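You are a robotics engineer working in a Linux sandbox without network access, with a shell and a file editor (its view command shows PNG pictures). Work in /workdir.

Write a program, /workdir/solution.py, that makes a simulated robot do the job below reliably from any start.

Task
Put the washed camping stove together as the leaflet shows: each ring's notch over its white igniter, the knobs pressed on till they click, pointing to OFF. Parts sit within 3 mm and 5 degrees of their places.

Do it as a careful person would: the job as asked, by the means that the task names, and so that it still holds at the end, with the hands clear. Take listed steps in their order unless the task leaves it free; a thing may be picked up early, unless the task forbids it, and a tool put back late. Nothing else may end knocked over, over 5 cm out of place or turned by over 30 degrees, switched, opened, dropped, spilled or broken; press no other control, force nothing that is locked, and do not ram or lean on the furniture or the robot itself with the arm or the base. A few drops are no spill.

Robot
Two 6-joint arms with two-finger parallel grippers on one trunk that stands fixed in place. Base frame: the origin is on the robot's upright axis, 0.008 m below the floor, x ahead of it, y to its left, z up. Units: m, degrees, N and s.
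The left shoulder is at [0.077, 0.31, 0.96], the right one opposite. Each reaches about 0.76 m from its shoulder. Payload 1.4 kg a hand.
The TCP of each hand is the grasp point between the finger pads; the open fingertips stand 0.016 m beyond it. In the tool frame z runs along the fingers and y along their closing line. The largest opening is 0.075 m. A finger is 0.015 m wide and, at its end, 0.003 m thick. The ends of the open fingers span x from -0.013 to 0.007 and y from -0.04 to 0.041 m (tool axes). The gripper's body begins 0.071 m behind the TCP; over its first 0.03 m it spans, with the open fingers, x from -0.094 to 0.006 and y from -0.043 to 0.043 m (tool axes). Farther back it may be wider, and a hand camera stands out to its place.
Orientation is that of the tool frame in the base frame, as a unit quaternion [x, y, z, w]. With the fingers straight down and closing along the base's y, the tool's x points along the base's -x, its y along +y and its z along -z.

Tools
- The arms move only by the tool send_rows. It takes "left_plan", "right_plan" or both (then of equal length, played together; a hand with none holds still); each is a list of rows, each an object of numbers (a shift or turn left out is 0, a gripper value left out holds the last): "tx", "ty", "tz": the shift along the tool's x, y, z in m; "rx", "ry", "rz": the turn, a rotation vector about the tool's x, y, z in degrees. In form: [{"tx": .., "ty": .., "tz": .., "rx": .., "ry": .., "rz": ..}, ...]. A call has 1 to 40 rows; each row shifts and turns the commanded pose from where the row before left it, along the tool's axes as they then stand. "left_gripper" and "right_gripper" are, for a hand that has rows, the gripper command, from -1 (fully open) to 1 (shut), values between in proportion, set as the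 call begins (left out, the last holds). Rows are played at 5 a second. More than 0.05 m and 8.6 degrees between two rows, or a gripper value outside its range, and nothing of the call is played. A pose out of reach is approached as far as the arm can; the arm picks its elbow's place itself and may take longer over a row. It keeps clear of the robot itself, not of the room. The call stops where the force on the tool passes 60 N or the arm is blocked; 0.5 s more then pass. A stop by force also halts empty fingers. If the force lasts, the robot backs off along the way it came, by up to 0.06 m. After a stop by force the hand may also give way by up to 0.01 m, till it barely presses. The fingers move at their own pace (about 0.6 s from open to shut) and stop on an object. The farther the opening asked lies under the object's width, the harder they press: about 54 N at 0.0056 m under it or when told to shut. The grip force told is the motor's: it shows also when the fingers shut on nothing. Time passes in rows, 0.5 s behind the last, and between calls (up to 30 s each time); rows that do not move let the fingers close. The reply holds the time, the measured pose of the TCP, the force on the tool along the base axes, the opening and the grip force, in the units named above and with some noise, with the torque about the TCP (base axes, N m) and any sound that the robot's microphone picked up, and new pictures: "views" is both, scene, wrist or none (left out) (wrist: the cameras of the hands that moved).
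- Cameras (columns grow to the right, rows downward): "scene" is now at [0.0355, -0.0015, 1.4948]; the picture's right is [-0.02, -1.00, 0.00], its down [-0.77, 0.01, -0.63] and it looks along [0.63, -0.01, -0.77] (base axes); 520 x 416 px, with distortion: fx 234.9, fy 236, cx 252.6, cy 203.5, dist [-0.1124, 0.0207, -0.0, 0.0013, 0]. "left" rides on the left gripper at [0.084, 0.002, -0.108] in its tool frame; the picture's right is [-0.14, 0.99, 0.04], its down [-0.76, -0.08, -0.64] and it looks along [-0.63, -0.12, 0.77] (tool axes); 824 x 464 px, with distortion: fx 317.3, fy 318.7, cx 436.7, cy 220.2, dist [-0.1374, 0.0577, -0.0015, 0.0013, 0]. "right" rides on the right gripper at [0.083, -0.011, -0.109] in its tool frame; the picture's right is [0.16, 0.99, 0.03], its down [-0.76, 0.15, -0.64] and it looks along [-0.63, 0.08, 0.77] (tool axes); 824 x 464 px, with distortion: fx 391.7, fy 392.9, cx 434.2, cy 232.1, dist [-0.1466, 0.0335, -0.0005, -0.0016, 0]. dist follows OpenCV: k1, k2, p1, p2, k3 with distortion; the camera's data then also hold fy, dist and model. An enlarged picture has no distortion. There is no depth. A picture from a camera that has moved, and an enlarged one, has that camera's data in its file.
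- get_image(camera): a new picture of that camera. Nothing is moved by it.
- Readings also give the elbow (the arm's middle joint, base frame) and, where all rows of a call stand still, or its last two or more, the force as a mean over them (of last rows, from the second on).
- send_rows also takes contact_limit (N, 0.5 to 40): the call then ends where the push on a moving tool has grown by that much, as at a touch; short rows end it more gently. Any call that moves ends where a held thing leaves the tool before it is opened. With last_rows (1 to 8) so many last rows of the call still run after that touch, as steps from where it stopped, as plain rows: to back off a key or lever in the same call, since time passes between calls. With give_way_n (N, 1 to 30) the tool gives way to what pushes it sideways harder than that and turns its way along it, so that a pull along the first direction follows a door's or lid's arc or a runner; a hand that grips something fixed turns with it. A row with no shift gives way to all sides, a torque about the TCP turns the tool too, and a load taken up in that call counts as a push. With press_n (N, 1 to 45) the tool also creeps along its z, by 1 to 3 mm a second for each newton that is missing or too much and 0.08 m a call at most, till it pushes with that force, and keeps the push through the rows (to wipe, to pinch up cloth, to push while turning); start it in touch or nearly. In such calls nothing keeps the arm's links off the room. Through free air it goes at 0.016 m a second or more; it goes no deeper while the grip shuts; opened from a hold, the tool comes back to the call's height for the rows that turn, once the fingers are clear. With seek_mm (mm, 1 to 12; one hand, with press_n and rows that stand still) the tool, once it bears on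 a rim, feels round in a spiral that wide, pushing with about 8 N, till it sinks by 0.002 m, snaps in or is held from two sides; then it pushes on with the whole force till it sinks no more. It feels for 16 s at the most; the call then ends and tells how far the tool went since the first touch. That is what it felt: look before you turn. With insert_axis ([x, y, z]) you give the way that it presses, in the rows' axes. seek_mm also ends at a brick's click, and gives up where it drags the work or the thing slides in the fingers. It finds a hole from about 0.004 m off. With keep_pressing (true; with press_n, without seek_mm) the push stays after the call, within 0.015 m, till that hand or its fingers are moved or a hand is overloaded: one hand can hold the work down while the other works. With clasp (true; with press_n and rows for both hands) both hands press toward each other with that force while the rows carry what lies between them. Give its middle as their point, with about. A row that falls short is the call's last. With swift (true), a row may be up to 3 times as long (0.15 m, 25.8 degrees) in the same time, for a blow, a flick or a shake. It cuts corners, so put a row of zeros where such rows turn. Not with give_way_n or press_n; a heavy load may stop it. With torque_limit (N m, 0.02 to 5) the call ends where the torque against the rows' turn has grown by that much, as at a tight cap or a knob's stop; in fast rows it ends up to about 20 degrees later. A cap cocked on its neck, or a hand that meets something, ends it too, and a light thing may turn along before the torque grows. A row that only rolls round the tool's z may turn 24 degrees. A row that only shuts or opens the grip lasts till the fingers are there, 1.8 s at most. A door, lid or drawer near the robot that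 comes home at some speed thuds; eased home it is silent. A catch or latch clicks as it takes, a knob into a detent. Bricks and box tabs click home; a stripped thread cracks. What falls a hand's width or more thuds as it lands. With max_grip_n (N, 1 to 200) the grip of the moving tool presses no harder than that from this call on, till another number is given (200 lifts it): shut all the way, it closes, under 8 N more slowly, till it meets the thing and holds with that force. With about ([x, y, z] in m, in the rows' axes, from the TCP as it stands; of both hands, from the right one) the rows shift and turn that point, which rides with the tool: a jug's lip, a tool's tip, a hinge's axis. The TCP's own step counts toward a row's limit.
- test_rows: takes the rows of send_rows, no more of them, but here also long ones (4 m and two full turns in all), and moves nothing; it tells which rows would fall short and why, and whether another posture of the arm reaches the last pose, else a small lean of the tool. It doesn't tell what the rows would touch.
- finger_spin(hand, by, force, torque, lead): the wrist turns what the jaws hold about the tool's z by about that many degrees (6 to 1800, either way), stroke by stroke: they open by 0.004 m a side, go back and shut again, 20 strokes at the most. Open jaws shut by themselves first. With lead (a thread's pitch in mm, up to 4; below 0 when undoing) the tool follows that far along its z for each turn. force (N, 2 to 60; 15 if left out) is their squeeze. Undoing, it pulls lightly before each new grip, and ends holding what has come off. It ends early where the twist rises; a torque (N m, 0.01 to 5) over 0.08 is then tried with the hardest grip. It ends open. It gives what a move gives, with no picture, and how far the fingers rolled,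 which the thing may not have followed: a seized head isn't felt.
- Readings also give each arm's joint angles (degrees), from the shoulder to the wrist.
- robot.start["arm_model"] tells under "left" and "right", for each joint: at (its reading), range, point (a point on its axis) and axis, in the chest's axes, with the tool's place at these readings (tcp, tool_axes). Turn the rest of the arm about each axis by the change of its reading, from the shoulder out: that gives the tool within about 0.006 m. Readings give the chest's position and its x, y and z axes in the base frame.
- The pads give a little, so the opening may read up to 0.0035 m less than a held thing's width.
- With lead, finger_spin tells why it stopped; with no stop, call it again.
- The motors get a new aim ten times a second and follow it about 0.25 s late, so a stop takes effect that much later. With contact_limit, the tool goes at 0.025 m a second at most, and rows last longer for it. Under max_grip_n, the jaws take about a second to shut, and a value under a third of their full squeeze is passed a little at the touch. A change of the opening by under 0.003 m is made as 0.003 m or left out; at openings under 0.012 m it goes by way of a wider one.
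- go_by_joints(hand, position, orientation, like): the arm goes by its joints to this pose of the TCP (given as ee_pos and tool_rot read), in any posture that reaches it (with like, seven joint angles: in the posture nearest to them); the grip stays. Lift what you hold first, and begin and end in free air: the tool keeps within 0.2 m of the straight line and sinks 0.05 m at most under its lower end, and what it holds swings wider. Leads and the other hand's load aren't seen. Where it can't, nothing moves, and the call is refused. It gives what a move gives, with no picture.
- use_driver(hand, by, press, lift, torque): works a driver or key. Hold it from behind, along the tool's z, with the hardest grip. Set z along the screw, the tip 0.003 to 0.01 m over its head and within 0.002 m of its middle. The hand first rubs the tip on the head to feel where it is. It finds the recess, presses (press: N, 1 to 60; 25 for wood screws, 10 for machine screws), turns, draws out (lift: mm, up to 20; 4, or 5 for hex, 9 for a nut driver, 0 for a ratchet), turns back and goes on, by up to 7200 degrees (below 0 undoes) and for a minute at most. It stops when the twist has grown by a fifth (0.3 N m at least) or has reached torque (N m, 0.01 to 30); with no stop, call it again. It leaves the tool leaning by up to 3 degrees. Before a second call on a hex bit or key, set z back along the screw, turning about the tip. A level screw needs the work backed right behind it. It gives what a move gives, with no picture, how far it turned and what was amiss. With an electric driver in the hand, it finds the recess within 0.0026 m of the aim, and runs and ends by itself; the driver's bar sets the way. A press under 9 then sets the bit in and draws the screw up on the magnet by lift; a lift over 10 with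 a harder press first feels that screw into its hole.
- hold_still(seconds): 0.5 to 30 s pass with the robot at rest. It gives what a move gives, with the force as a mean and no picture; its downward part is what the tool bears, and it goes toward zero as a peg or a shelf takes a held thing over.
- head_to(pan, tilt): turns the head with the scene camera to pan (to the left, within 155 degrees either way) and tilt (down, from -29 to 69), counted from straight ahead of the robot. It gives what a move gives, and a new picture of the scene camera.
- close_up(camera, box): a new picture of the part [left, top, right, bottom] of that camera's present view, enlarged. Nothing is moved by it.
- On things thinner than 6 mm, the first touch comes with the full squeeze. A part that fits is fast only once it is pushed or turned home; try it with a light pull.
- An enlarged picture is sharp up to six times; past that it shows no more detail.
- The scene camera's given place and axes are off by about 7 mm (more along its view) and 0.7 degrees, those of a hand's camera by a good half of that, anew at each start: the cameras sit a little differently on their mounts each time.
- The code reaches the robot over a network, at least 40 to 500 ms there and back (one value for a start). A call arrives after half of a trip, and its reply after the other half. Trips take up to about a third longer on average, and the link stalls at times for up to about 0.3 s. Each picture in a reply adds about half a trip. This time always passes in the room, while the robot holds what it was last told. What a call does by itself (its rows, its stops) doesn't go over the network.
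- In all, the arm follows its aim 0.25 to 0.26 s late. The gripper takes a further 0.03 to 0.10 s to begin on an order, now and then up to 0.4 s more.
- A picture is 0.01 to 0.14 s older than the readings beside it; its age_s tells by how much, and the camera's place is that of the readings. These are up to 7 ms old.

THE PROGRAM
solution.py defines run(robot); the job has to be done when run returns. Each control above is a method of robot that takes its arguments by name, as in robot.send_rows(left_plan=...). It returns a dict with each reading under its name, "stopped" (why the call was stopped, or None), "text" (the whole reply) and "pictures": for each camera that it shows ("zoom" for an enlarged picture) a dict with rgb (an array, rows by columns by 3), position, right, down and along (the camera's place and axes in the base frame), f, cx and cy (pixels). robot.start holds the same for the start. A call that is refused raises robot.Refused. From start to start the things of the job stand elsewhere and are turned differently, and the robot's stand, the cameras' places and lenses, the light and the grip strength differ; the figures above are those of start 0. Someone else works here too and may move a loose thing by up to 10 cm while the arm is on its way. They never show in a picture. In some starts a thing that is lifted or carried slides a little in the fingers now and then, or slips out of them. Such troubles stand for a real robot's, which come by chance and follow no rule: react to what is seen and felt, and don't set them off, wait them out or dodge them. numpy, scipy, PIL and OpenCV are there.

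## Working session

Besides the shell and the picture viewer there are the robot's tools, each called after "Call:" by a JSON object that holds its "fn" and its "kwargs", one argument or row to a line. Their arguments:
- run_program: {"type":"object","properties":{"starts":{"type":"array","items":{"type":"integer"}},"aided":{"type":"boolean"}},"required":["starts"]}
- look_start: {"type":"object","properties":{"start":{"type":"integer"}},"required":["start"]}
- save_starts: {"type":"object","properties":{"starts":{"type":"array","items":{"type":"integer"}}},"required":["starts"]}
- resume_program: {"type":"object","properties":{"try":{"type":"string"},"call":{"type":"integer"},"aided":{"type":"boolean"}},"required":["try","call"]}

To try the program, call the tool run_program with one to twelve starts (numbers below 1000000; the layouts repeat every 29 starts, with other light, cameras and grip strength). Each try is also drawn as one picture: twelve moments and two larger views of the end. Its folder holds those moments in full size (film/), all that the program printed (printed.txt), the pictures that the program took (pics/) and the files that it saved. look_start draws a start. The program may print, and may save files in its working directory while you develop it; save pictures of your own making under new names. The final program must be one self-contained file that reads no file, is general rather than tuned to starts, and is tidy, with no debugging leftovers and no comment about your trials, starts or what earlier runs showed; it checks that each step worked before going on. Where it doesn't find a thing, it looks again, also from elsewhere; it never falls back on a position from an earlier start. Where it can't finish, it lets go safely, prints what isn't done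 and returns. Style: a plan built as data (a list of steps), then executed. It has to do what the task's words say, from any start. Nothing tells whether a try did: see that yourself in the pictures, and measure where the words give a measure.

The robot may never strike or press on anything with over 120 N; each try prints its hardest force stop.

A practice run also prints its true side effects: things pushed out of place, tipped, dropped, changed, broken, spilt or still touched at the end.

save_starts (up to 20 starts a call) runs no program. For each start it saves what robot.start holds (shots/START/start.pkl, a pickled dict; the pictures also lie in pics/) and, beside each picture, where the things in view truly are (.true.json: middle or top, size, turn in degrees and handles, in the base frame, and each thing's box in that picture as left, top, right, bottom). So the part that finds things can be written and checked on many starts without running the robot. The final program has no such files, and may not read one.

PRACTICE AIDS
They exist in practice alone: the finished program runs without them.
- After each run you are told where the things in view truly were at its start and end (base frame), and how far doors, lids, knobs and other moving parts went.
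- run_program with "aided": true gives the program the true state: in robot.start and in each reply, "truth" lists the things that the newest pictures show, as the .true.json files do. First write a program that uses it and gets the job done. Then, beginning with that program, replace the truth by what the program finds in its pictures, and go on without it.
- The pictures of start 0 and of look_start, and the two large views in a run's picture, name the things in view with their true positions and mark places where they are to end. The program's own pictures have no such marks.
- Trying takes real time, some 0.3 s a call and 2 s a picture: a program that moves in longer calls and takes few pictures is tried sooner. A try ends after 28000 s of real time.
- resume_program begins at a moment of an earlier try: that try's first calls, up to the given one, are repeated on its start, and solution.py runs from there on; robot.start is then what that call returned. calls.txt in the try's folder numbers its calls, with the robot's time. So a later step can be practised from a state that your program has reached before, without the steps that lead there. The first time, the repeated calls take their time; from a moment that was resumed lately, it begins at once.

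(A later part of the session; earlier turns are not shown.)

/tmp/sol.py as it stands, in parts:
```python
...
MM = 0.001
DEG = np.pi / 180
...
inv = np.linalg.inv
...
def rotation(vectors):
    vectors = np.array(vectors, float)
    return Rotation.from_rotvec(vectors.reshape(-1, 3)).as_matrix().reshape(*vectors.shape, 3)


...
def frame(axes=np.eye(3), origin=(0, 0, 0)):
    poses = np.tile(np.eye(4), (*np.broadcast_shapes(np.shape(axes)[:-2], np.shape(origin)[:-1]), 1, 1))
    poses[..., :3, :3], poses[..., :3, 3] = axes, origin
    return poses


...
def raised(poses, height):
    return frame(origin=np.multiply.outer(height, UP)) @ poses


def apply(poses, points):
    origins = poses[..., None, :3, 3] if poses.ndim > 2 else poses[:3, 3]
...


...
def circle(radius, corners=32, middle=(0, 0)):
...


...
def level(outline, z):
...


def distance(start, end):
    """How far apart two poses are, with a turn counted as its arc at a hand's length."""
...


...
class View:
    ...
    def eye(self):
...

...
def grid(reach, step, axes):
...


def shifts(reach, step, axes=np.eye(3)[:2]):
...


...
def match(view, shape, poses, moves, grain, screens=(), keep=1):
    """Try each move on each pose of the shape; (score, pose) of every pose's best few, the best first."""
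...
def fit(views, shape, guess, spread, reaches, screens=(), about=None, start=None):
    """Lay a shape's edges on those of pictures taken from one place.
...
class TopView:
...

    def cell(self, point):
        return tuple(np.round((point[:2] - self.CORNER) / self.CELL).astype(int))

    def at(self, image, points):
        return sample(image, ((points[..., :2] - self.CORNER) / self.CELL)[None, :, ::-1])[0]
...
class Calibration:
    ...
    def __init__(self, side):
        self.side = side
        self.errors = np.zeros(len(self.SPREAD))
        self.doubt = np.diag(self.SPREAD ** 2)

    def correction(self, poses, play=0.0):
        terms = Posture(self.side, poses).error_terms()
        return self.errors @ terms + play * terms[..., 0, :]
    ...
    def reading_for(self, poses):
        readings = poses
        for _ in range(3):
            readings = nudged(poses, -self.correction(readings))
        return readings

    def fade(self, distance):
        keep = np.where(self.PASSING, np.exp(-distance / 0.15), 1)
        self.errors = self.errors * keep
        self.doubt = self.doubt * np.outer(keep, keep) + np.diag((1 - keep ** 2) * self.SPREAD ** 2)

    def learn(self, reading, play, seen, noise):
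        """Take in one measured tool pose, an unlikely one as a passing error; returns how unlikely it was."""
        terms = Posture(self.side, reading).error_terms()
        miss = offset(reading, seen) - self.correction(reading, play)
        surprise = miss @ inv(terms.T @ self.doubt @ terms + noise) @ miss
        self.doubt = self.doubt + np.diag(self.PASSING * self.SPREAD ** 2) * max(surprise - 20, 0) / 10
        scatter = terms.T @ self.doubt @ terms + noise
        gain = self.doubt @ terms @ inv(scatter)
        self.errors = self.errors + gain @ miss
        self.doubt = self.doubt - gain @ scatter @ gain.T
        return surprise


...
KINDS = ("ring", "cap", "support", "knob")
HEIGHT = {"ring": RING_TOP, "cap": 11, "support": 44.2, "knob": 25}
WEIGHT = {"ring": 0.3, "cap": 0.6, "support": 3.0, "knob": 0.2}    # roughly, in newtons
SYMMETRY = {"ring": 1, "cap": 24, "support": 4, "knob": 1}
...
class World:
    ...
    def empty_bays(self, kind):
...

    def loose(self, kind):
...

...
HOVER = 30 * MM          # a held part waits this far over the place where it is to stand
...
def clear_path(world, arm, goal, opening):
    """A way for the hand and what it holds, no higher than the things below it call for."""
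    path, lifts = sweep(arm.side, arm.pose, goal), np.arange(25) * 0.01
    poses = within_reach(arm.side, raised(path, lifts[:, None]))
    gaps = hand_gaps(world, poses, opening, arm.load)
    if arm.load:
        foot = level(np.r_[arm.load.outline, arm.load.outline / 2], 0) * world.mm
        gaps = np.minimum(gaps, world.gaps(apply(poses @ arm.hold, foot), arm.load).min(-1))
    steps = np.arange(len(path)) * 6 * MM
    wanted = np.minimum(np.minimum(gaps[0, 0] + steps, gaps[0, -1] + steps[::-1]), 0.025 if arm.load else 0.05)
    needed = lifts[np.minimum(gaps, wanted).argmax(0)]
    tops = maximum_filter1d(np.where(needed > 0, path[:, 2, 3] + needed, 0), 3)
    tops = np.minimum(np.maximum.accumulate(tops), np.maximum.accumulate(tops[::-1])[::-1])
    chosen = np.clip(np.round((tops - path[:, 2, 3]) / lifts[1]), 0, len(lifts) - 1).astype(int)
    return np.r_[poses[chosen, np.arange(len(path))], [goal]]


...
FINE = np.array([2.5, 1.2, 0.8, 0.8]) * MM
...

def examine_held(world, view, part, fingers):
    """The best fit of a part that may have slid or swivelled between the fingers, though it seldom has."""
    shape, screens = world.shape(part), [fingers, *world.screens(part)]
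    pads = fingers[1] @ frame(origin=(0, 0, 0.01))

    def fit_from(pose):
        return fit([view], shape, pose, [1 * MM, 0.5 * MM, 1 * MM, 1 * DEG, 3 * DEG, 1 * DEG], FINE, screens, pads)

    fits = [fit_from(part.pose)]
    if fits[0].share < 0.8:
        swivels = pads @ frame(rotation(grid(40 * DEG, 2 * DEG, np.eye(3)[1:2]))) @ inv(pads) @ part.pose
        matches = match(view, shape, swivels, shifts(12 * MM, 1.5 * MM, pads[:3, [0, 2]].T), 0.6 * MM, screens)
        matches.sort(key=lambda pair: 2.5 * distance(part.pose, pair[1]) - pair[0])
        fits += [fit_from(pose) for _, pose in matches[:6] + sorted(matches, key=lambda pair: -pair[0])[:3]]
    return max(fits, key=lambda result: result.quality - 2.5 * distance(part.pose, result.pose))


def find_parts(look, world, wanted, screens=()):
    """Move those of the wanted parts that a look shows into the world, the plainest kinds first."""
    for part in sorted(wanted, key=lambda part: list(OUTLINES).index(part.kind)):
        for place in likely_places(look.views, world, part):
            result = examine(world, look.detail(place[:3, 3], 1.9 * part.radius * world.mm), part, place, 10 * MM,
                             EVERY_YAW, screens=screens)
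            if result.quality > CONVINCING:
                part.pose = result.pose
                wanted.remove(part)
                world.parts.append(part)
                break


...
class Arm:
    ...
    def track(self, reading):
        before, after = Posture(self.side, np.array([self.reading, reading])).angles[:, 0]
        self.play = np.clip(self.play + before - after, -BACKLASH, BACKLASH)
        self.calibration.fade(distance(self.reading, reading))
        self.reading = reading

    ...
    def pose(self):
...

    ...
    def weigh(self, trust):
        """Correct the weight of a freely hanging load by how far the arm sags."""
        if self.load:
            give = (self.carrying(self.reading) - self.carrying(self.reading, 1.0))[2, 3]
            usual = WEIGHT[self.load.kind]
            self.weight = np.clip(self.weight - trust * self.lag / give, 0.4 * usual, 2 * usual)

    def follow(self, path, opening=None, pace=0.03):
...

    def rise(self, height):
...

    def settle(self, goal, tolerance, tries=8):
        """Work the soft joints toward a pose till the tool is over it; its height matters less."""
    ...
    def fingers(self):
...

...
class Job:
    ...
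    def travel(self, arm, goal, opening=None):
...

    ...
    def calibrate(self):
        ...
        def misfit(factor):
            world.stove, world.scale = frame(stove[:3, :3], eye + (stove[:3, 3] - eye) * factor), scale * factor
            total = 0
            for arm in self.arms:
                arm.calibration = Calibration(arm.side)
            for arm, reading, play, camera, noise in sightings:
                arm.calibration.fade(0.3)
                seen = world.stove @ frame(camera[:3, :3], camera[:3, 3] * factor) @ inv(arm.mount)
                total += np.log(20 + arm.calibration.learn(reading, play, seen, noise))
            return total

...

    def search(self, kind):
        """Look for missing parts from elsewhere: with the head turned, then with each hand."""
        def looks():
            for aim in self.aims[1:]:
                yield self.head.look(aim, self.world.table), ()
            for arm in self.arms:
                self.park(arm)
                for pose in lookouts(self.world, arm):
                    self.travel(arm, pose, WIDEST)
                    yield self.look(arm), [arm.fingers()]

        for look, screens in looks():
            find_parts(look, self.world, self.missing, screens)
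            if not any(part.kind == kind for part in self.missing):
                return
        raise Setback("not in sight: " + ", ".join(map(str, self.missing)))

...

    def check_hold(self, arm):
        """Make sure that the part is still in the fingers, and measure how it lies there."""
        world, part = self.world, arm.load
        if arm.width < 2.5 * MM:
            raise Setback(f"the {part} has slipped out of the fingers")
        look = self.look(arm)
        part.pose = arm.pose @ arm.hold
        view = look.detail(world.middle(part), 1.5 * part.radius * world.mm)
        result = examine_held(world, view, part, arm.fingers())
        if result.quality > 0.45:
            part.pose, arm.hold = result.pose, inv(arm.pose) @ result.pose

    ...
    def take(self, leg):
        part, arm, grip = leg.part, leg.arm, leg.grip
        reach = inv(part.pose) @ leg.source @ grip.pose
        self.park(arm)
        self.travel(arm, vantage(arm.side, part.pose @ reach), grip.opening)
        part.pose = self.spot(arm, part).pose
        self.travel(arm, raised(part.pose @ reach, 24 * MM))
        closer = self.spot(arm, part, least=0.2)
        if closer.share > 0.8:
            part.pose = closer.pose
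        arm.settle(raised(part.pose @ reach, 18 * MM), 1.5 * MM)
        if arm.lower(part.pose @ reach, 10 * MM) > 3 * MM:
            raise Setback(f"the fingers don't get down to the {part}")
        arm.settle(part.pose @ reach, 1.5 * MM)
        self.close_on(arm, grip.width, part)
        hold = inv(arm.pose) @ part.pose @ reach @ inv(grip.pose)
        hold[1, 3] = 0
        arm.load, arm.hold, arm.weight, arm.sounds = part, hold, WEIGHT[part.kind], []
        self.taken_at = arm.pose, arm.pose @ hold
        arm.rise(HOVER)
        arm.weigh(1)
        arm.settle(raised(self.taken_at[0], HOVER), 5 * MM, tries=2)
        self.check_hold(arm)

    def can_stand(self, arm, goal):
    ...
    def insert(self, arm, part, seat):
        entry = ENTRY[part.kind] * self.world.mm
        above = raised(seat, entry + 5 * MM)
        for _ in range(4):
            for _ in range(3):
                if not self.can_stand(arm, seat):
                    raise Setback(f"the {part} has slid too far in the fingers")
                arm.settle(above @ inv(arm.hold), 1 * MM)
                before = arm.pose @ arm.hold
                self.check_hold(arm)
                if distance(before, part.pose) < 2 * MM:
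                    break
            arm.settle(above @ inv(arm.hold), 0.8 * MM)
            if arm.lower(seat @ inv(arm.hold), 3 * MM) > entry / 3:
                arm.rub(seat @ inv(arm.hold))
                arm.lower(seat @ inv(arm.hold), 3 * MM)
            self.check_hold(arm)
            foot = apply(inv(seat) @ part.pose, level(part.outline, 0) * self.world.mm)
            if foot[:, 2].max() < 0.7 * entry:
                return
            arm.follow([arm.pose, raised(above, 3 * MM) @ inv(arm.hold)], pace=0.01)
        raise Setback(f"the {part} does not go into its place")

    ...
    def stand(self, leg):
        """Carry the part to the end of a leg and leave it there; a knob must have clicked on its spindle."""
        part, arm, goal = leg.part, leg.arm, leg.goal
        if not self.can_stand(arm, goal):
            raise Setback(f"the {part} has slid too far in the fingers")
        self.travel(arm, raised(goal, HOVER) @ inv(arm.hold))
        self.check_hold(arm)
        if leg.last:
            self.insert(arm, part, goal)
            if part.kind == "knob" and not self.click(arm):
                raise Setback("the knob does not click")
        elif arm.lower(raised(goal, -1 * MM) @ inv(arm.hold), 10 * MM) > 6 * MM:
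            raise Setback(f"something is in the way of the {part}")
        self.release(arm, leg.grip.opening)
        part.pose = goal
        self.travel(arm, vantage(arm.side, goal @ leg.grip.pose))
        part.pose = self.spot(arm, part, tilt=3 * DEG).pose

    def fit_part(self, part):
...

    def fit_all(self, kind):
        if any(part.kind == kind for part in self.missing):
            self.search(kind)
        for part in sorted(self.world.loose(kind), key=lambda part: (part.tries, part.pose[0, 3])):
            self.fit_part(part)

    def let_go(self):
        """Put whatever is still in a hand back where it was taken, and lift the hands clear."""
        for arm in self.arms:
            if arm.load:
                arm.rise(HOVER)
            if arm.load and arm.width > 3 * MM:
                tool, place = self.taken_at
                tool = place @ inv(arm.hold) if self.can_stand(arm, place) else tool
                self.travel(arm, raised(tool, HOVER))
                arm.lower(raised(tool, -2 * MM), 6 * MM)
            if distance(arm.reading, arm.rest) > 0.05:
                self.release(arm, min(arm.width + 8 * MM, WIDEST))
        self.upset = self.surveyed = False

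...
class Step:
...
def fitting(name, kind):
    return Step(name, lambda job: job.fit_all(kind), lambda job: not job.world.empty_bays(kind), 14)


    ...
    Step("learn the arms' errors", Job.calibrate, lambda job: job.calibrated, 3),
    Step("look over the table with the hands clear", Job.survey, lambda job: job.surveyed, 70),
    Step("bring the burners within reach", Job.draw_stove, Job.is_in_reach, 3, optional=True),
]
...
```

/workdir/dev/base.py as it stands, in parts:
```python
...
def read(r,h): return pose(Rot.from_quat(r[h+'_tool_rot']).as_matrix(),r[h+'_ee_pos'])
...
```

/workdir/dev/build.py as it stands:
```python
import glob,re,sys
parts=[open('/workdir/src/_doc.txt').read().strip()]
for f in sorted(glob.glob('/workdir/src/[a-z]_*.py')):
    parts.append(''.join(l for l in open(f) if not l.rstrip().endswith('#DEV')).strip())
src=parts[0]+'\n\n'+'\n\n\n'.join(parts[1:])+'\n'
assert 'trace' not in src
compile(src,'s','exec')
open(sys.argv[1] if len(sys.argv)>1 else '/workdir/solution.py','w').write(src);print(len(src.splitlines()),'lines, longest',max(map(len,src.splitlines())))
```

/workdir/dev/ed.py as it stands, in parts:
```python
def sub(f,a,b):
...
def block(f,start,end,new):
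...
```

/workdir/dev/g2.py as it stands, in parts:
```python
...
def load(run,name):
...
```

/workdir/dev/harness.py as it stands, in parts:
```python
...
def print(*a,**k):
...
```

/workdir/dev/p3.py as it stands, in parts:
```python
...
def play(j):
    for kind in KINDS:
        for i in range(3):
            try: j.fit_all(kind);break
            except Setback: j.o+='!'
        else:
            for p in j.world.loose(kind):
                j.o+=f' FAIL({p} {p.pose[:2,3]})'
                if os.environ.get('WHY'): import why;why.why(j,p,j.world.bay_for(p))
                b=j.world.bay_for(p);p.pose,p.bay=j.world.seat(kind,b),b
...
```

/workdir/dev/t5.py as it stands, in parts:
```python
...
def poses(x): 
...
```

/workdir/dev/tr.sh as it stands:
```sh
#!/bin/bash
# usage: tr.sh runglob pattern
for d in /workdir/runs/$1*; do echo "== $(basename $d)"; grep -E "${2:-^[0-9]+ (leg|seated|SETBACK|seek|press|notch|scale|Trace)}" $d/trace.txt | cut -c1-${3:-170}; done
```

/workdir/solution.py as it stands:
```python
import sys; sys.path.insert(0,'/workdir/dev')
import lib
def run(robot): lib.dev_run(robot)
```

View /workdir/v/a.png

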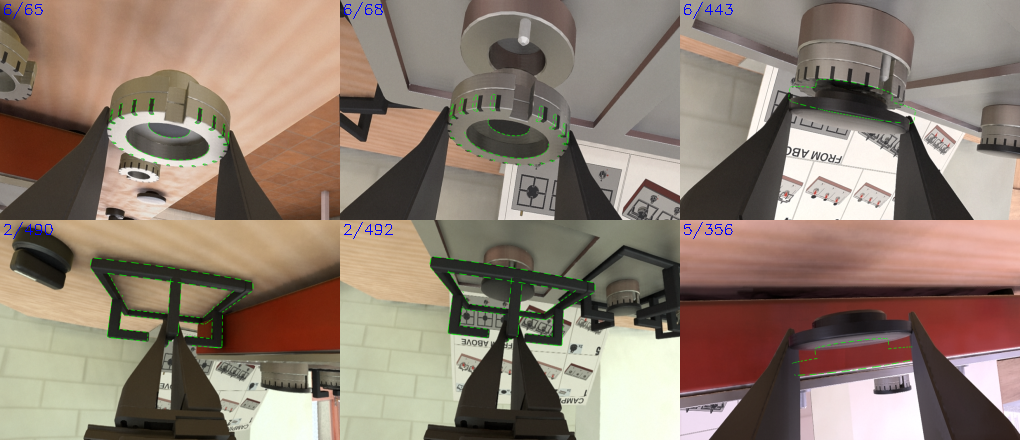

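```bash
cd /workdir/dev; cat ed.py; python - <<'E'
from ed import *
# carrying clearance
sub('g','''    steps = np.arange(len(path)) * 6 * MM
    wanted = np.minimum(np.minimum(gaps[0, 0] + steps, gaps[0, -1] + steps[::-1]), 0.025 if arm.load else 0.05)
''','''    room, growth = (0.025 + 0.008 * WEIGHT[arm.load.kind], 0.4) if arm.load else (0.05, 0.12)    # loads make the arm trail
    steps = np.arange(len(path)) * growth * room
    wanted = np.minimum(np.minimum(gaps[0, 0] + steps, gaps[0, -1] + steps[::-1]), room)
''')
sub('g','''    return np.r_[poses[chosen, np.arange(len(path))], [goal]]
''','''    up, down = poses[:chosen[0], 0], poses[:chosen[-1], -1]
    return np.r_[up[2::2], poses[chosen, np.arange(len(path))], down[2::2][::-1], [goal]]


def way_out(world, part):
    """The level shift, if any, that frees a part from under the stove's rim or the edge of a neighbour."""
    ways = level(np.r_[[(0, 0)], circle(12 * MM, 12)], 0)
    gaps = world.gaps(apply(part.pose, level(part.outline, 20) * world.mm) + ways[:, None], part).min(1)
    is_hemmed_in = gaps[0] < 6 * MM and part.pose[2, 3] < world.table + 0.01
    return frame(origin=ways[gaps.argmax()] * is_hemmed_in)
''')
sub('f','"support": 3.0','"support": 4.0')
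sub('i','0.4 * usual, 2 * usual','0.3 * usual, 2.3 * usual')
sub('j','''        arm.rise(HOVER)
        arm.weigh(1)
        arm.settle(raised(self.taken_at[0], HOVER), 5 * MM, tries=2)
        self.check_hold(arm)
''','''        freed = way_out(self.world, part) @ arm.pose
        for height in (HOVER / 5, HOVER, HOVER):
            arm.follow([raised(freed, height)], pace=0.01)
            arm.weigh(height / HOVER)
        self.check_hold(arm)
''')
sub('j','''        self.travel(arm, raised(goal, HOVER) @ inv(arm.hold))
        self.check_hold(arm)
''','''        self.travel(arm, raised(goal, HOVER) @ inv(arm.hold))
        arm.weigh(0.5)
        self.check_hold(arm)
''')
# slides need clear evidence
block('h','def examine_held','def find_parts','''def examine_held(world, view, part, fingers, lead):
    """The fit of a part in the fingers; one that has slid or swivelled there must be better by some lead."""
    shape, screens = world.shape(part), [fingers, *world.screens(part)]
    pads = fingers[1] @ frame(origin=(0, 0, 0.01))

    def fit_from(pose):
        return fit([view], shape, pose, [1 * MM, 0.5 * MM, 1 * MM, 1 * DEG, 3 * DEG, 1 * DEG], FINE, screens, pads)

    unmoved = fit_from(part.pose)
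    if unmoved.quality + lead > 0.95:
        return unmoved
    swivels = pads @ frame(rotation(grid(40 * DEG, 2 * DEG, np.eye(3)[1:2]))) @ inv(pads) @ part.pose
    matches = match(view, shape, swivels, shifts(12 * MM, 1.5 * MM, pads[:3, [0, 2]].T), 0.6 * MM, screens)
    nearby = sorted(matches, key=lambda pair: 2.5 * distance(part.pose, pair[1]) - pair[0])
    fits = [fit_from(pose) for _, pose in nearby[:6] + matches[:3]]
    better = [result for result in fits if result.quality > unmoved.quality + lead and result.count > unmoved.count]
    return max(better, key=lambda result: result.quality - 2.5 * distance(part.pose, result.pose), default=unmoved)


''')
sub('j','def check_hold(self, arm):','def check_hold(self, arm, lead=0.25):')
sub('j','examine_held(world, view, part, arm.fingers())','examine_held(world, view, part, arm.fingers(), lead)')
sub('j','''            arm.follow([arm.pose, raised(above, 3 * MM) @ inv(arm.hold)], pace=0.01)
''','''            arm.follow([arm.pose, raised(seat, HOVER) @ inv(arm.hold)], pace=0.01)
            self.check_hold(arm, lead=0.06)
''')
sub('j','''        for _ in range(4):
            for _ in range(3):''','''        for _ in range(3):
            for _ in range(3):''')
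# fading by net displacement
sub('e','''        self.doubt = np.diag(self.SPREAD ** 2)

''','''        self.doubt = np.diag(self.SPREAD ** 2)
        self.learnt = np.eye(4), self.errors, self.doubt    # where the tool was last measured, and what was known then

''')
block('e','    def fade(','    def learn','''    def fade(self, reading):
        place, errors, doubt = self.learnt
        keep = np.where(self.PASSING, np.exp(-distance(place, reading) / 0.15), 1)
        self.errors = errors * keep
        self.doubt = doubt * np.outer(keep, keep) + np.diag((1 - keep ** 2) * self.SPREAD ** 2)

''')
sub('e','''        return surprise''','''        self.learnt = reading, self.errors, self.doubt
        return surprise''')
sub('i','self.calibration.fade(distance(self.reading, reading))','self.calibration.fade(reading)')
sub('j','arm.calibration.fade(0.3)','arm.calibration.fade(reading)')
# one part at a time; searching is a step of its own
block('j','    def fit_all','    def let_go','''    def fit_next(self, kind):
        self.fit_part(min(self.world.loose(kind), key=lambda part: (part.tries, part.pose[0, 3])))

''')
sub('j','''    def search(self, kind):''','''    def has_next_parts(self):
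        """Whether all parts are found of the kind that is to be fitted next."""
        kind = next((kind for kind in KINDS if self.world.empty_bays(kind)), None)
        return all(part.kind != kind for part in self.missing)

    def search(self):''')
sub('j','if not any(part.kind == kind for part in self.missing):','if self.has_next_parts():')
sub('j','job.fit_all(kind), lambda job: not job.world.empty_bays(kind), 14)','job.fit_next(kind), lambda job: not job.world.empty_bays(kind), 16)')
sub('j','''lambda job: job.surveyed, 70),
''','''lambda job: job.surveyed, 80),
    Step("look for missing parts from elsewhere", Job.search, Job.has_next_parts, 4),
''')
sub('d','''    def cell(self, point):
        return tuple(np.round((point[:2] - self.CORNER) / self.CELL).astype(int))

''','')
E
python - <<'E'
s=open('p3.py').read()
s=s.replace("try: j.fit_all(kind);break","try:\n                while j.world.loose(kind): j.fit_next(kind)\n                break")
open('p3.py','w').write(s)
import glob,json
T=[t for f in glob.glob('/workdir/shots/*/pics/*scene.true.json') for t in (lambda x:x if isinstance(x,list) else x.get('things',x.get('truth')))(json.load(open(f)))]
print(len(glob.glob('/workdir/shots/*')),len(T),{(t['name'],t.get('tilt')) for t in T if t.get('tilt')})
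E
python p3.py "[0,3]" 0 0; python build.py /tmp/sol.py
```

```text
def sub(f,a,b):
    f=_f(f);s=open(f).read();assert s.count(a)==1,(f,a,s.count(a));open(f,'w').write(s.replace(a,b))
def block(f,start,end,new):
    f=_f(f);s=open(f).read();i=s.index(start);j=s.index(end,i) if end else len(s);open(f,'w').write(s[:i]+new+s[j:])
def _f(f):
    import glob;return glob.glob(f'/workdir/src/{f}_*.py')[0] if len(f)==1 else f
63 798 set()
0 0 0.96 s1L45~ legs 16 7
3 3 1.06 draw39 r0L27^L27 c2*sR34L50 s2R60 legs 16 8
1831 lines, longest 126
```

Call:
{"fn": "run_program", "kwargs": {
  "starts": [5,7,8,9,11,12,13,14],
  "aided": true
}}

```text
start 5: the program ran to its end; ended at 1661 s after 1500 calls; force stops 0; side effects: none; picture: runs/026_start5/film.png
truly, at the start (base frame, m): medium burner ring middle [0.535, -0.291, 0.754], turned 179.0 degrees; medium burner cap middle [0.352, 0.496, 0.746], turned -176.0 degrees; pan support middle [0.499, 0.655, 0.764], turned 12.0 degrees; small burner ring middle [0.405, 0.064, 0.754], turned -39.0 degrees; small burner cap middle [0.41, -0.002, 0.746], turned 77.0 degrees; pan support middle [0.663, 0.691, 0.764], turned -166.0 degrees; large burner ring middle [0.462, -0.154, 0.754], turned 1.0 degrees; large burner cap middle [0.411, 0.179, 0.746], turned 142.0 degrees; pan support middle [0.709, -0.172, 0.764], turned -6.0 degrees; stove knob middle [0.514, 0.525, 0.754], turned -23.0 degrees; stove knob middle [0.368, 0.391, 0.754], turned -2.0 degrees; stove knob middle [0.446, -0.067, 0.754], turned -168.0 degrees; camping stove middle [0.596, 0.221, 0.781], turned -76.0 degrees
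truly, at the end (base frame, m): medium burner ring middle [0.578, 0.39, 0.812], turned -74.0 degrees; medium burner cap middle [0.578, 0.39, 0.825], turned -119.0 degrees; pan support middle [0.62, 0.227, 0.821], turned 14.0 degrees; small burner ring middle [0.62, 0.227, 0.812], turned -76.0 degrees; small burner cap middle [0.621, 0.227, 0.825], turned 75.0 degrees; pan support middle [0.646, 0.683, 0.764], turned -169.0 degrees; large burner ring middle [0.683, -0.008, 0.821], turned 112.0 degrees; large burner cap middle [0.682, -0.007, 0.808], turned -24.0 degrees; pan support middle [0.712, -0.169, 0.764], turned -5.0 degrees; stove knob middle [0.514, 0.525, 0.754], turned -23.0 degrees; stove knob middle [0.368, 0.391, 0.754], turned -2.0 degrees; stove knob middle [0.446, -0.067, 0.754], turned -168.0 degrees
Not done: seat the rings with their notches over the igniters; put the caps on the rings; set the pan supports into the wells; press the knobs on, pointing to OFF
cpu 318

start 7: the program ran to its end; ended at 897 s after 742 calls; force stops 0; side effects: none; picture: runs/026_start7/film.png
truly, at the start (base frame, m): medium burner ring middle [0.474, -0.177, 0.744], turned -82.0 degrees; medium burner cap middle [0.393, 0.1, 0.736], turned -90.0 degrees; pan support middle [0.44, 0.554, 0.754], turned -70.0 degrees; small burner ring middle [0.341, 0.378, 0.744], turned -124.0 degrees; small burner cap middle [0.438, -0.091, 0.736], turned -174.0 degrees; pan support middle [0.614, 0.503, 0.754], turned -18.0 degrees; large burner ring middle [0.356, 0.198, 0.744], turned 22.0 degrees; large burner cap middle [0.352, 0.295, 0.736], turned -99.0 degrees; pan support middle [0.712, -0.181, 0.754], turned 128.0 degrees; stove knob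 middle [0.414, -0.152, 0.744], turned -111.0 degrees; stove knob middle [0.54, -0.381, 0.744], turned 143.0 degrees; stove knob middle [0.397, -0.001, 0.744], turned 37.0 degrees; camping stove middle [0.593, 0.154, 0.77], turned -82.0 degrees
truly, at the end (base frame, m): medium burner ring middle [0.594, 0.32, 0.801], turned -82.0 degrees; medium burner cap middle [0.594, 0.32, 0.814], turned -112.0 degrees; pan support middle [0.594, 0.32, 0.81], turned -82.0 degrees; small burner ring middle [0.616, 0.156, 0.801], turned -82.0 degrees; small burner cap middle [0.616, 0.155, 0.814], turned -152.0 degrees; pan support middle [0.615, 0.156, 0.81], turned 8.0 degrees; large burner ring middle [0.638, -0.008, 0.801], turned -85.0 degrees; large burner cap middle [0.638, -0.008, 0.814], turned -137.0 degrees; pan support middle [0.638, -0.008, 0.81], turned 98.0 degrees; stove knob middle [0.488, 0.139, 0.808], turned -82.0 degrees; stove knob middle [0.511, -0.025, 0.808], turned -82.0 degrees; stove knob middle [0.466, 0.303, 0.808], turned -83.0 degrees
The stove is put together.
cpu 53

start 8: the program ran to its end; ended at 720 s after 662 calls; force stops 0; side effects: none; picture: runs/026_start8/film.png
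truly, at the start (base frame, m): medium burner ring middle [0.392, -0.311, 0.756], turned -7.0 degrees; medium burner cap middle [0.335, 0.024, 0.749], turned 51.0 degrees; pan support middle [0.401, 0.562, 0.766], turned -145.0 degrees; small burner ring middle [0.47, 0.366, 0.756], turned 153.0 degrees; small burner cap middle [0.329, 0.249, 0.749], turned -80.0 degrees; pan support middle [0.7, 0.459, 0.766], turned -174.0 degrees; large burner ring middle [0.412, -0.414, 0.756], turned -152.0 degrees; large burner cap middle [0.334, -0.088, 0.749], turned 163.0 degrees; pan support middle [0.605, -0.354, 0.766], turned -50.0 degrees; stove knob middle [0.326, -0.191, 0.756], turned 163.0 degrees; stove knob middle [0.315, 0.116, 0.756], turned -86.0 degrees; stove knob middle [0.472, -0.192, 0.756], turned -91.0 degrees; camping stove middle [0.544, 0.087, 0.781], turned -89.0 degrees
truly, at the end (base frame, m): medium burner ring middle [0.564, 0.242, 0.81], turned -89.0 degrees; medium burner cap middle [0.564, 0.242, 0.822], turned 51.0 degrees; pan support middle [0.565, 0.242, 0.818], turned -179.0 degrees; small burner ring middle [0.567, 0.087, 0.81], turned -90.0 degrees; small burner cap middle [0.566, 0.087, 0.822], turned -20.0 degrees; pan support middle [0.568, 0.088, 0.818], turned -179.0 degrees; large burner ring middle [0.569, -0.067, 0.81], turned -89.0 degrees; large burner cap middle [0.569, -0.068, 0.822], turned -137.0 degrees; pan support middle [0.569, -0.067, 0.818], turned 1.0 degrees; stove knob middle [0.447, 0.086, 0.816], turned -89.0 degrees; stove knob middle [0.445, 0.24, 0.816], turned -89.0 degrees; stove knob middle [0.45, -0.069, 0.816], turned -90.0 degrees
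The stove is put together.
cpu 41

start 9: the program ran to its end; ended at 948 s after 731 calls; force stops 0; side effects: none; picture: runs/026_start9/film.png
truly, at the start (base frame, m): medium burner ring middle [0.503, -0.19, 0.75], turned 76.0 degrees; medium burner cap middle [0.364, 0.411, 0.742], turned 4.0 degrees; pan support middle [0.372, 0.567, 0.761], turned -100.0 degrees; small burner ring middle [0.356, 0.168, 0.75], turned 1.0 degrees; small burner cap middle [0.345, 0.057, 0.742], turned -85.0 degrees; pan support middle [0.563, 0.546, 0.761], turned -6.0 degrees; large burner ring middle [0.391, -0.294, 0.75], turned 80.0 degrees; large burner cap middle [0.36, -0.079, 0.742], turned -40.0 degrees; pan support middle [0.702, -0.234, 0.761], turned 4.0 degrees; stove knob middle [0.335, 0.274, 0.75], turned -77.0 degrees; stove knob middle [0.408, -0.367, 0.75], turned -147.0 degrees; stove knob middle [0.568, -0.276, 0.75], turned 141.0 degrees; camping stove middle [0.57, 0.142, 0.777], turned -85.0 degrees
truly, at the end (base frame, m): medium burner ring middle [0.58, 0.31, 0.808], turned -85.0 degrees; medium burner cap middle [0.579, 0.31, 0.821], turned 65.0 degrees; pan support middle [0.58, 0.309, 0.817], turned -175.0 degrees; small burner ring middle [0.596, 0.143, 0.808], turned -85.0 degrees; small burner cap middle [0.596, 0.143, 0.821], turned 9.0 degrees; pan support middle [0.595, 0.144, 0.817], turned 5.0 degrees; large burner ring middle [0.609, -0.023, 0.808], turned -85.0 degrees; large burner cap middle [0.609, -0.023, 0.821], turned 10.0 degrees; pan support middle [0.61, -0.022, 0.817], turned 5.0 degrees; stove knob middle [0.452, 0.299, 0.815], turned -86.0 degrees; stove knob middle [0.481, -0.033, 0.815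], turned -85.0 degrees; stove knob middle [0.466, 0.133, 0.815], turned -86.0 degrees
The stove is put together.
cpu 51

start 11: the program ran to its end; ended at 804 s after 715 calls; force stops 0; side effects: none; picture: runs/026_start11/film.png
truly, at the start (base frame, m): medium burner ring middle [0.339, -0.281, 0.756], turned 146.0 degrees; medium burner cap middle [0.368, -0.132, 0.748], turned 100.0 degrees; pan support middle [0.475, 0.317, 0.767], turned -15.0 degrees; small burner ring middle [0.464, -0.395, 0.756], turned -72.0 degrees; small burner cap middle [0.421, 0.128, 0.748], turned -163.0 degrees; pan support middle [0.749, 0.28, 0.767], turned -16.0 degrees; large burner ring middle [0.52, 0.466, 0.756], turned 158.0 degrees; large burner cap middle [0.347, -0.385, 0.748], turned -100.0 degrees; pan support middle [0.62, -0.426, 0.767], turned 117.0 degrees; stove knob middle [0.43, -0.342, 0.756], turned -61.0 degrees; stove knob middle [0.351, -0.033, 0.756], turned -121.0 degrees; stove knob middle [0.366, -0.559, 0.756], turned 6.0 degrees; camping stove middle [0.578, -0.047, 0.783], turned -98.0 degrees
truly, at the end (base frame, m): medium burner ring middle [0.625, 0.117, 0.814], turned -97.0 degrees; medium burner cap middle [0.625, 0.117, 0.827], turned 107.0 degrees; pan support middle [0.625, 0.115, 0.823], turned -8.0 degrees; small burner ring middle [0.602, -0.05, 0.814], turned -97.0 degrees; small burner cap middle [0.602, -0.05, 0.827], turned -140.0 degrees; pan support middle [0.602, -0.049, 0.823], turned -8.0 degrees; large burner ring middle [0.579, -0.216, 0.814], turned -98.0 degrees; large burner cap middle [0.579, -0.216, 0.827], turned -153.0 degrees; pan support middle [0.581, -0.215, 0.823], turned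 82.0 degrees; stove knob middle [0.474, -0.032, 0.821], turned -98.0 degrees; stove knob middle [0.497, 0.134, 0.821], turned -98.0 degrees; stove knob middle [0.451, -0.198, 0.821], turned -98.0 degrees
The stove is put together.
cpu 50

start 12: the program ran to its end; ended at 921 s after 703 calls; force stops 0; side effects: none; picture: runs/026_start12/film.png
truly, at the start (base frame, m): medium burner ring middle [0.352, -0.06, 0.75], turned -8.0 degrees; medium burner cap middle [0.395, 0.139, 0.742], turned 39.0 degrees; pan support middle [0.486, 0.449, 0.761], turned -4.0 degrees; small burner ring middle [0.379, -0.204, 0.75], turned 74.0 degrees; small burner cap middle [0.353, -0.149, 0.742], turned -112.0 degrees; pan support middle [0.723, 0.455, 0.761], turned 91.0 degrees; large burner ring middle [0.431, -0.374, 0.75], turned 111.0 degrees; large burner cap middle [0.369, 0.044, 0.742], turned -83.0 degrees; pan support middle [0.585, -0.272, 0.761], turned -107.0 degrees; stove knob middle [0.607, 0.39, 0.75], turned -101.0 degrees; stove knob middle [0.325, 0.199, 0.75], turned 141.0 degrees; stove knob middle [0.43, -0.255, 0.75], turned 129.0 degrees; camping stove middle [0.579, 0.076, 0.777], turned -93.0 degrees
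truly, at the end (base frame, m): medium burner ring middle [0.613, 0.241, 0.808], turned -94.0 degrees; medium burner cap middle [0.614, 0.241, 0.821], turned 36.0 degrees; pan support middle [0.603, 0.075, 0.817], turned -3.0 degrees; small burner ring middle [0.604, 0.075, 0.808], turned -93.0 degrees; small burner cap middle [0.604, 0.074, 0.821], turned -85.0 degrees; pan support middle [0.613, 0.242, 0.817], turned 86.0 degrees; large burner ring middle [0.595, -0.092, 0.808], turned -94.0 degrees; large burner cap middle [0.595, -0.092, 0.821], turned -56.0 degrees; pan support middle [0.593, -0.093, 0.817], turned -93.0 degrees; stove knob middle [0.483, 0.249, 0.815], turned -93.0 degrees; stove knob middle [0.474, 0.082, 0.815], turned -93.0 degrees; stove knob middle [0.465, -0.085, 0.815], turned -93.0 degrees
The stove is put together.
cpu 47

start 13: the program ran to its end; ended at 1031 s after 717 calls; force stops 0; side effects: none; picture: runs/026_start13/film.png
truly, at the start (base frame, m): medium burner ring middle [0.369, -0.491, 0.758], turned 129.0 degrees; medium burner cap middle [0.385, -0.012, 0.75], turned -85.0 degrees; pan support middle [0.499, 0.402, 0.768], turned -15.0 degrees; small burner ring middle [0.45, 0.285, 0.758], turned -32.0 degrees; small burner cap middle [0.343, -0.152, 0.75], turned 154.0 degrees; pan support middle [0.771, 0.398, 0.768], turned -76.0 degrees; large burner ring middle [0.417, -0.318, 0.758], turned -119.0 degrees; large burner cap middle [0.437, 0.206, 0.75], turned -108.0 degrees; pan support middle [0.623, -0.319, 0.768], turned -129.0 degrees; stove knob middle [0.476, -0.384, 0.758], turned 173.0 degrees; stove knob middle [0.411, 0.056, 0.758], turned -156.0 degrees; stove knob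 middle [0.357, -0.249, 0.758], turned -84.0 degrees; camping stove middle [0.605, 0.036, 0.784], turned -95.0 degrees
truly, at the end (base frame, m): medium burner ring middle [0.644, 0.195, 0.814], turned -96.0 degrees; medium burner cap middle [0.643, 0.195, 0.827], turned -91.0 degrees; pan support middle [0.645, 0.195, 0.822], turned -6.0 degrees; small burner ring middle [0.63, 0.034, 0.814], turned -95.0 degrees; small burner cap middle [0.629, 0.034, 0.827], turned -152.0 degrees; pan support middle [0.629, 0.034, 0.822], turned -96.0 degrees; large burner ring middle [0.614, -0.128, 0.814], turned -98.0 degrees; large burner cap middle [0.612, -0.129, 0.827], turned -113.0 degrees; pan support middle [0.614, -0.127, 0.822], turned -95.0 degrees; stove knob middle [0.489, -0.115, 0.821], turned -95.0 degrees; stove knob middle [0.52, 0.207, 0.821], turned -96.0 degrees; stove knob middle [0.504, 0.046, 0.821], turned -96.0 degrees
The stove is put together.
cpu 51

start 14: the program ran to its end; ended at 992 s after 681 calls; force stops 0; side effects: none; picture: runs/026_start14/film.png
truly, at the start (base frame, m): medium burner ring middle [0.395, -0.05, 0.745], turned 134.0 degrees; medium burner cap middle [0.373, 0.027, 0.739], turned -62.0 degrees; pan support middle [0.391, 0.493, 0.755], turned 11.0 degrees; small burner ring middle [0.631, -0.379, 0.745], turned 0.0 degrees; small burner cap middle [0.343, 0.218, 0.739], turned -158.0 degrees; pan support middle [0.612, 0.599, 0.755], turned 162.0 degrees; large burner ring middle [0.517, -0.199, 0.745], turned 45.0 degrees; large burner cap middle [0.563, -0.314, 0.739], turned -106.0 degrees; pan support middle [0.698, -0.269, 0.755], turned 5.0 degrees; stove knob middle [0.295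, 0.359, 0.745], turned -73.0 degrees; stove knob middle [0.354, 0.128, 0.745], turned 133.0 degrees; stove knob middle [0.455, -0.198, 0.745], turned 169.0 degrees; camping stove middle [0.555, 0.146, 0.77], turned -81.0 degrees
truly, at the end (base frame, m): medium burner ring middle [0.555, 0.298, 0.798], turned -81.0 degrees; medium burner cap middle [0.555, 0.298, 0.81], turned -54.0 degrees; pan support middle [0.576, 0.15, 0.806], turned 8.0 degrees; small burner ring middle [0.578, 0.15, 0.798], turned -82.0 degrees; small burner cap middle [0.578, 0.15, 0.81], turned 120.0 degrees; pan support middle [0.556, 0.299, 0.806], turned 99.0 degrees; large burner ring middle [0.599, 0.0, 0.798], turned -81.0 degrees; large burner cap middle [0.598, 0.0, 0.81], turned -52.0 degrees; pan support middle [0.599, 0.001, 0.806], turned 9.0 degrees; stove knob middle [0.439, 0.282, 0.804], turned -82.0 degrees; stove knob middle [0.462, 0.132, 0.804], turned -82.0 degrees; stove knob middle [0.484, -0.017, 0.804], turned -81.0 degrees
The stove is put together.
cpu 47
```

```bash
cd /workdir; dev/tr.sh 026 "^[0-9]+ (SETBACK|seek)" 130 | head -70
```

```text
== 026_start11
161 SETBACK the large ring is not where it was
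428 seek (-0.9 0.2 1.1 -0.0 -0.6 0.1)
== 026_start12
451 seek (-1.1 0.4 1.3 0.3 -0.2 0.0)
== 026_start13
52 SETBACK the medium ring is not where it was
405 seek (0.8 1.2 4.6 0.2 -1.1 0.1)
== 026_start14
== 026_start5
454 seek (3.8 2.2 5.6 0.5 -3.3 0.4)
487 SETBACK the support has slid too far in the fingers
536 seek (-3.0 6.0 13.1 1.5 0.6 0.5)
553 seek (-2.0 5.8 12.8 1.6 0.4 0.6)
572 seek (-3.0 5.9 12.0 1.7 0.2 1.2)
576 SETBACK the support does not go into its place
814 SETBACK not in sight: large cap, large ring
1027 SETBACK not in sight: large ring
1256 SETBACK not in sight: large ring, large cap
1482 SETBACK not in sight: large ring, large cap
== 026_start7
445 seek (1.2 1.9 9.5 1.0 -2.1 0.6)
501 seek (-2.6 -0.1 1.5 0.6 -0.2 0.1)
== 026_start8
== 026_start9
369 SETBACK the left arm stopped in row 5 (left hand): the held thing left the tool; the commanded pose is now the measured one
```

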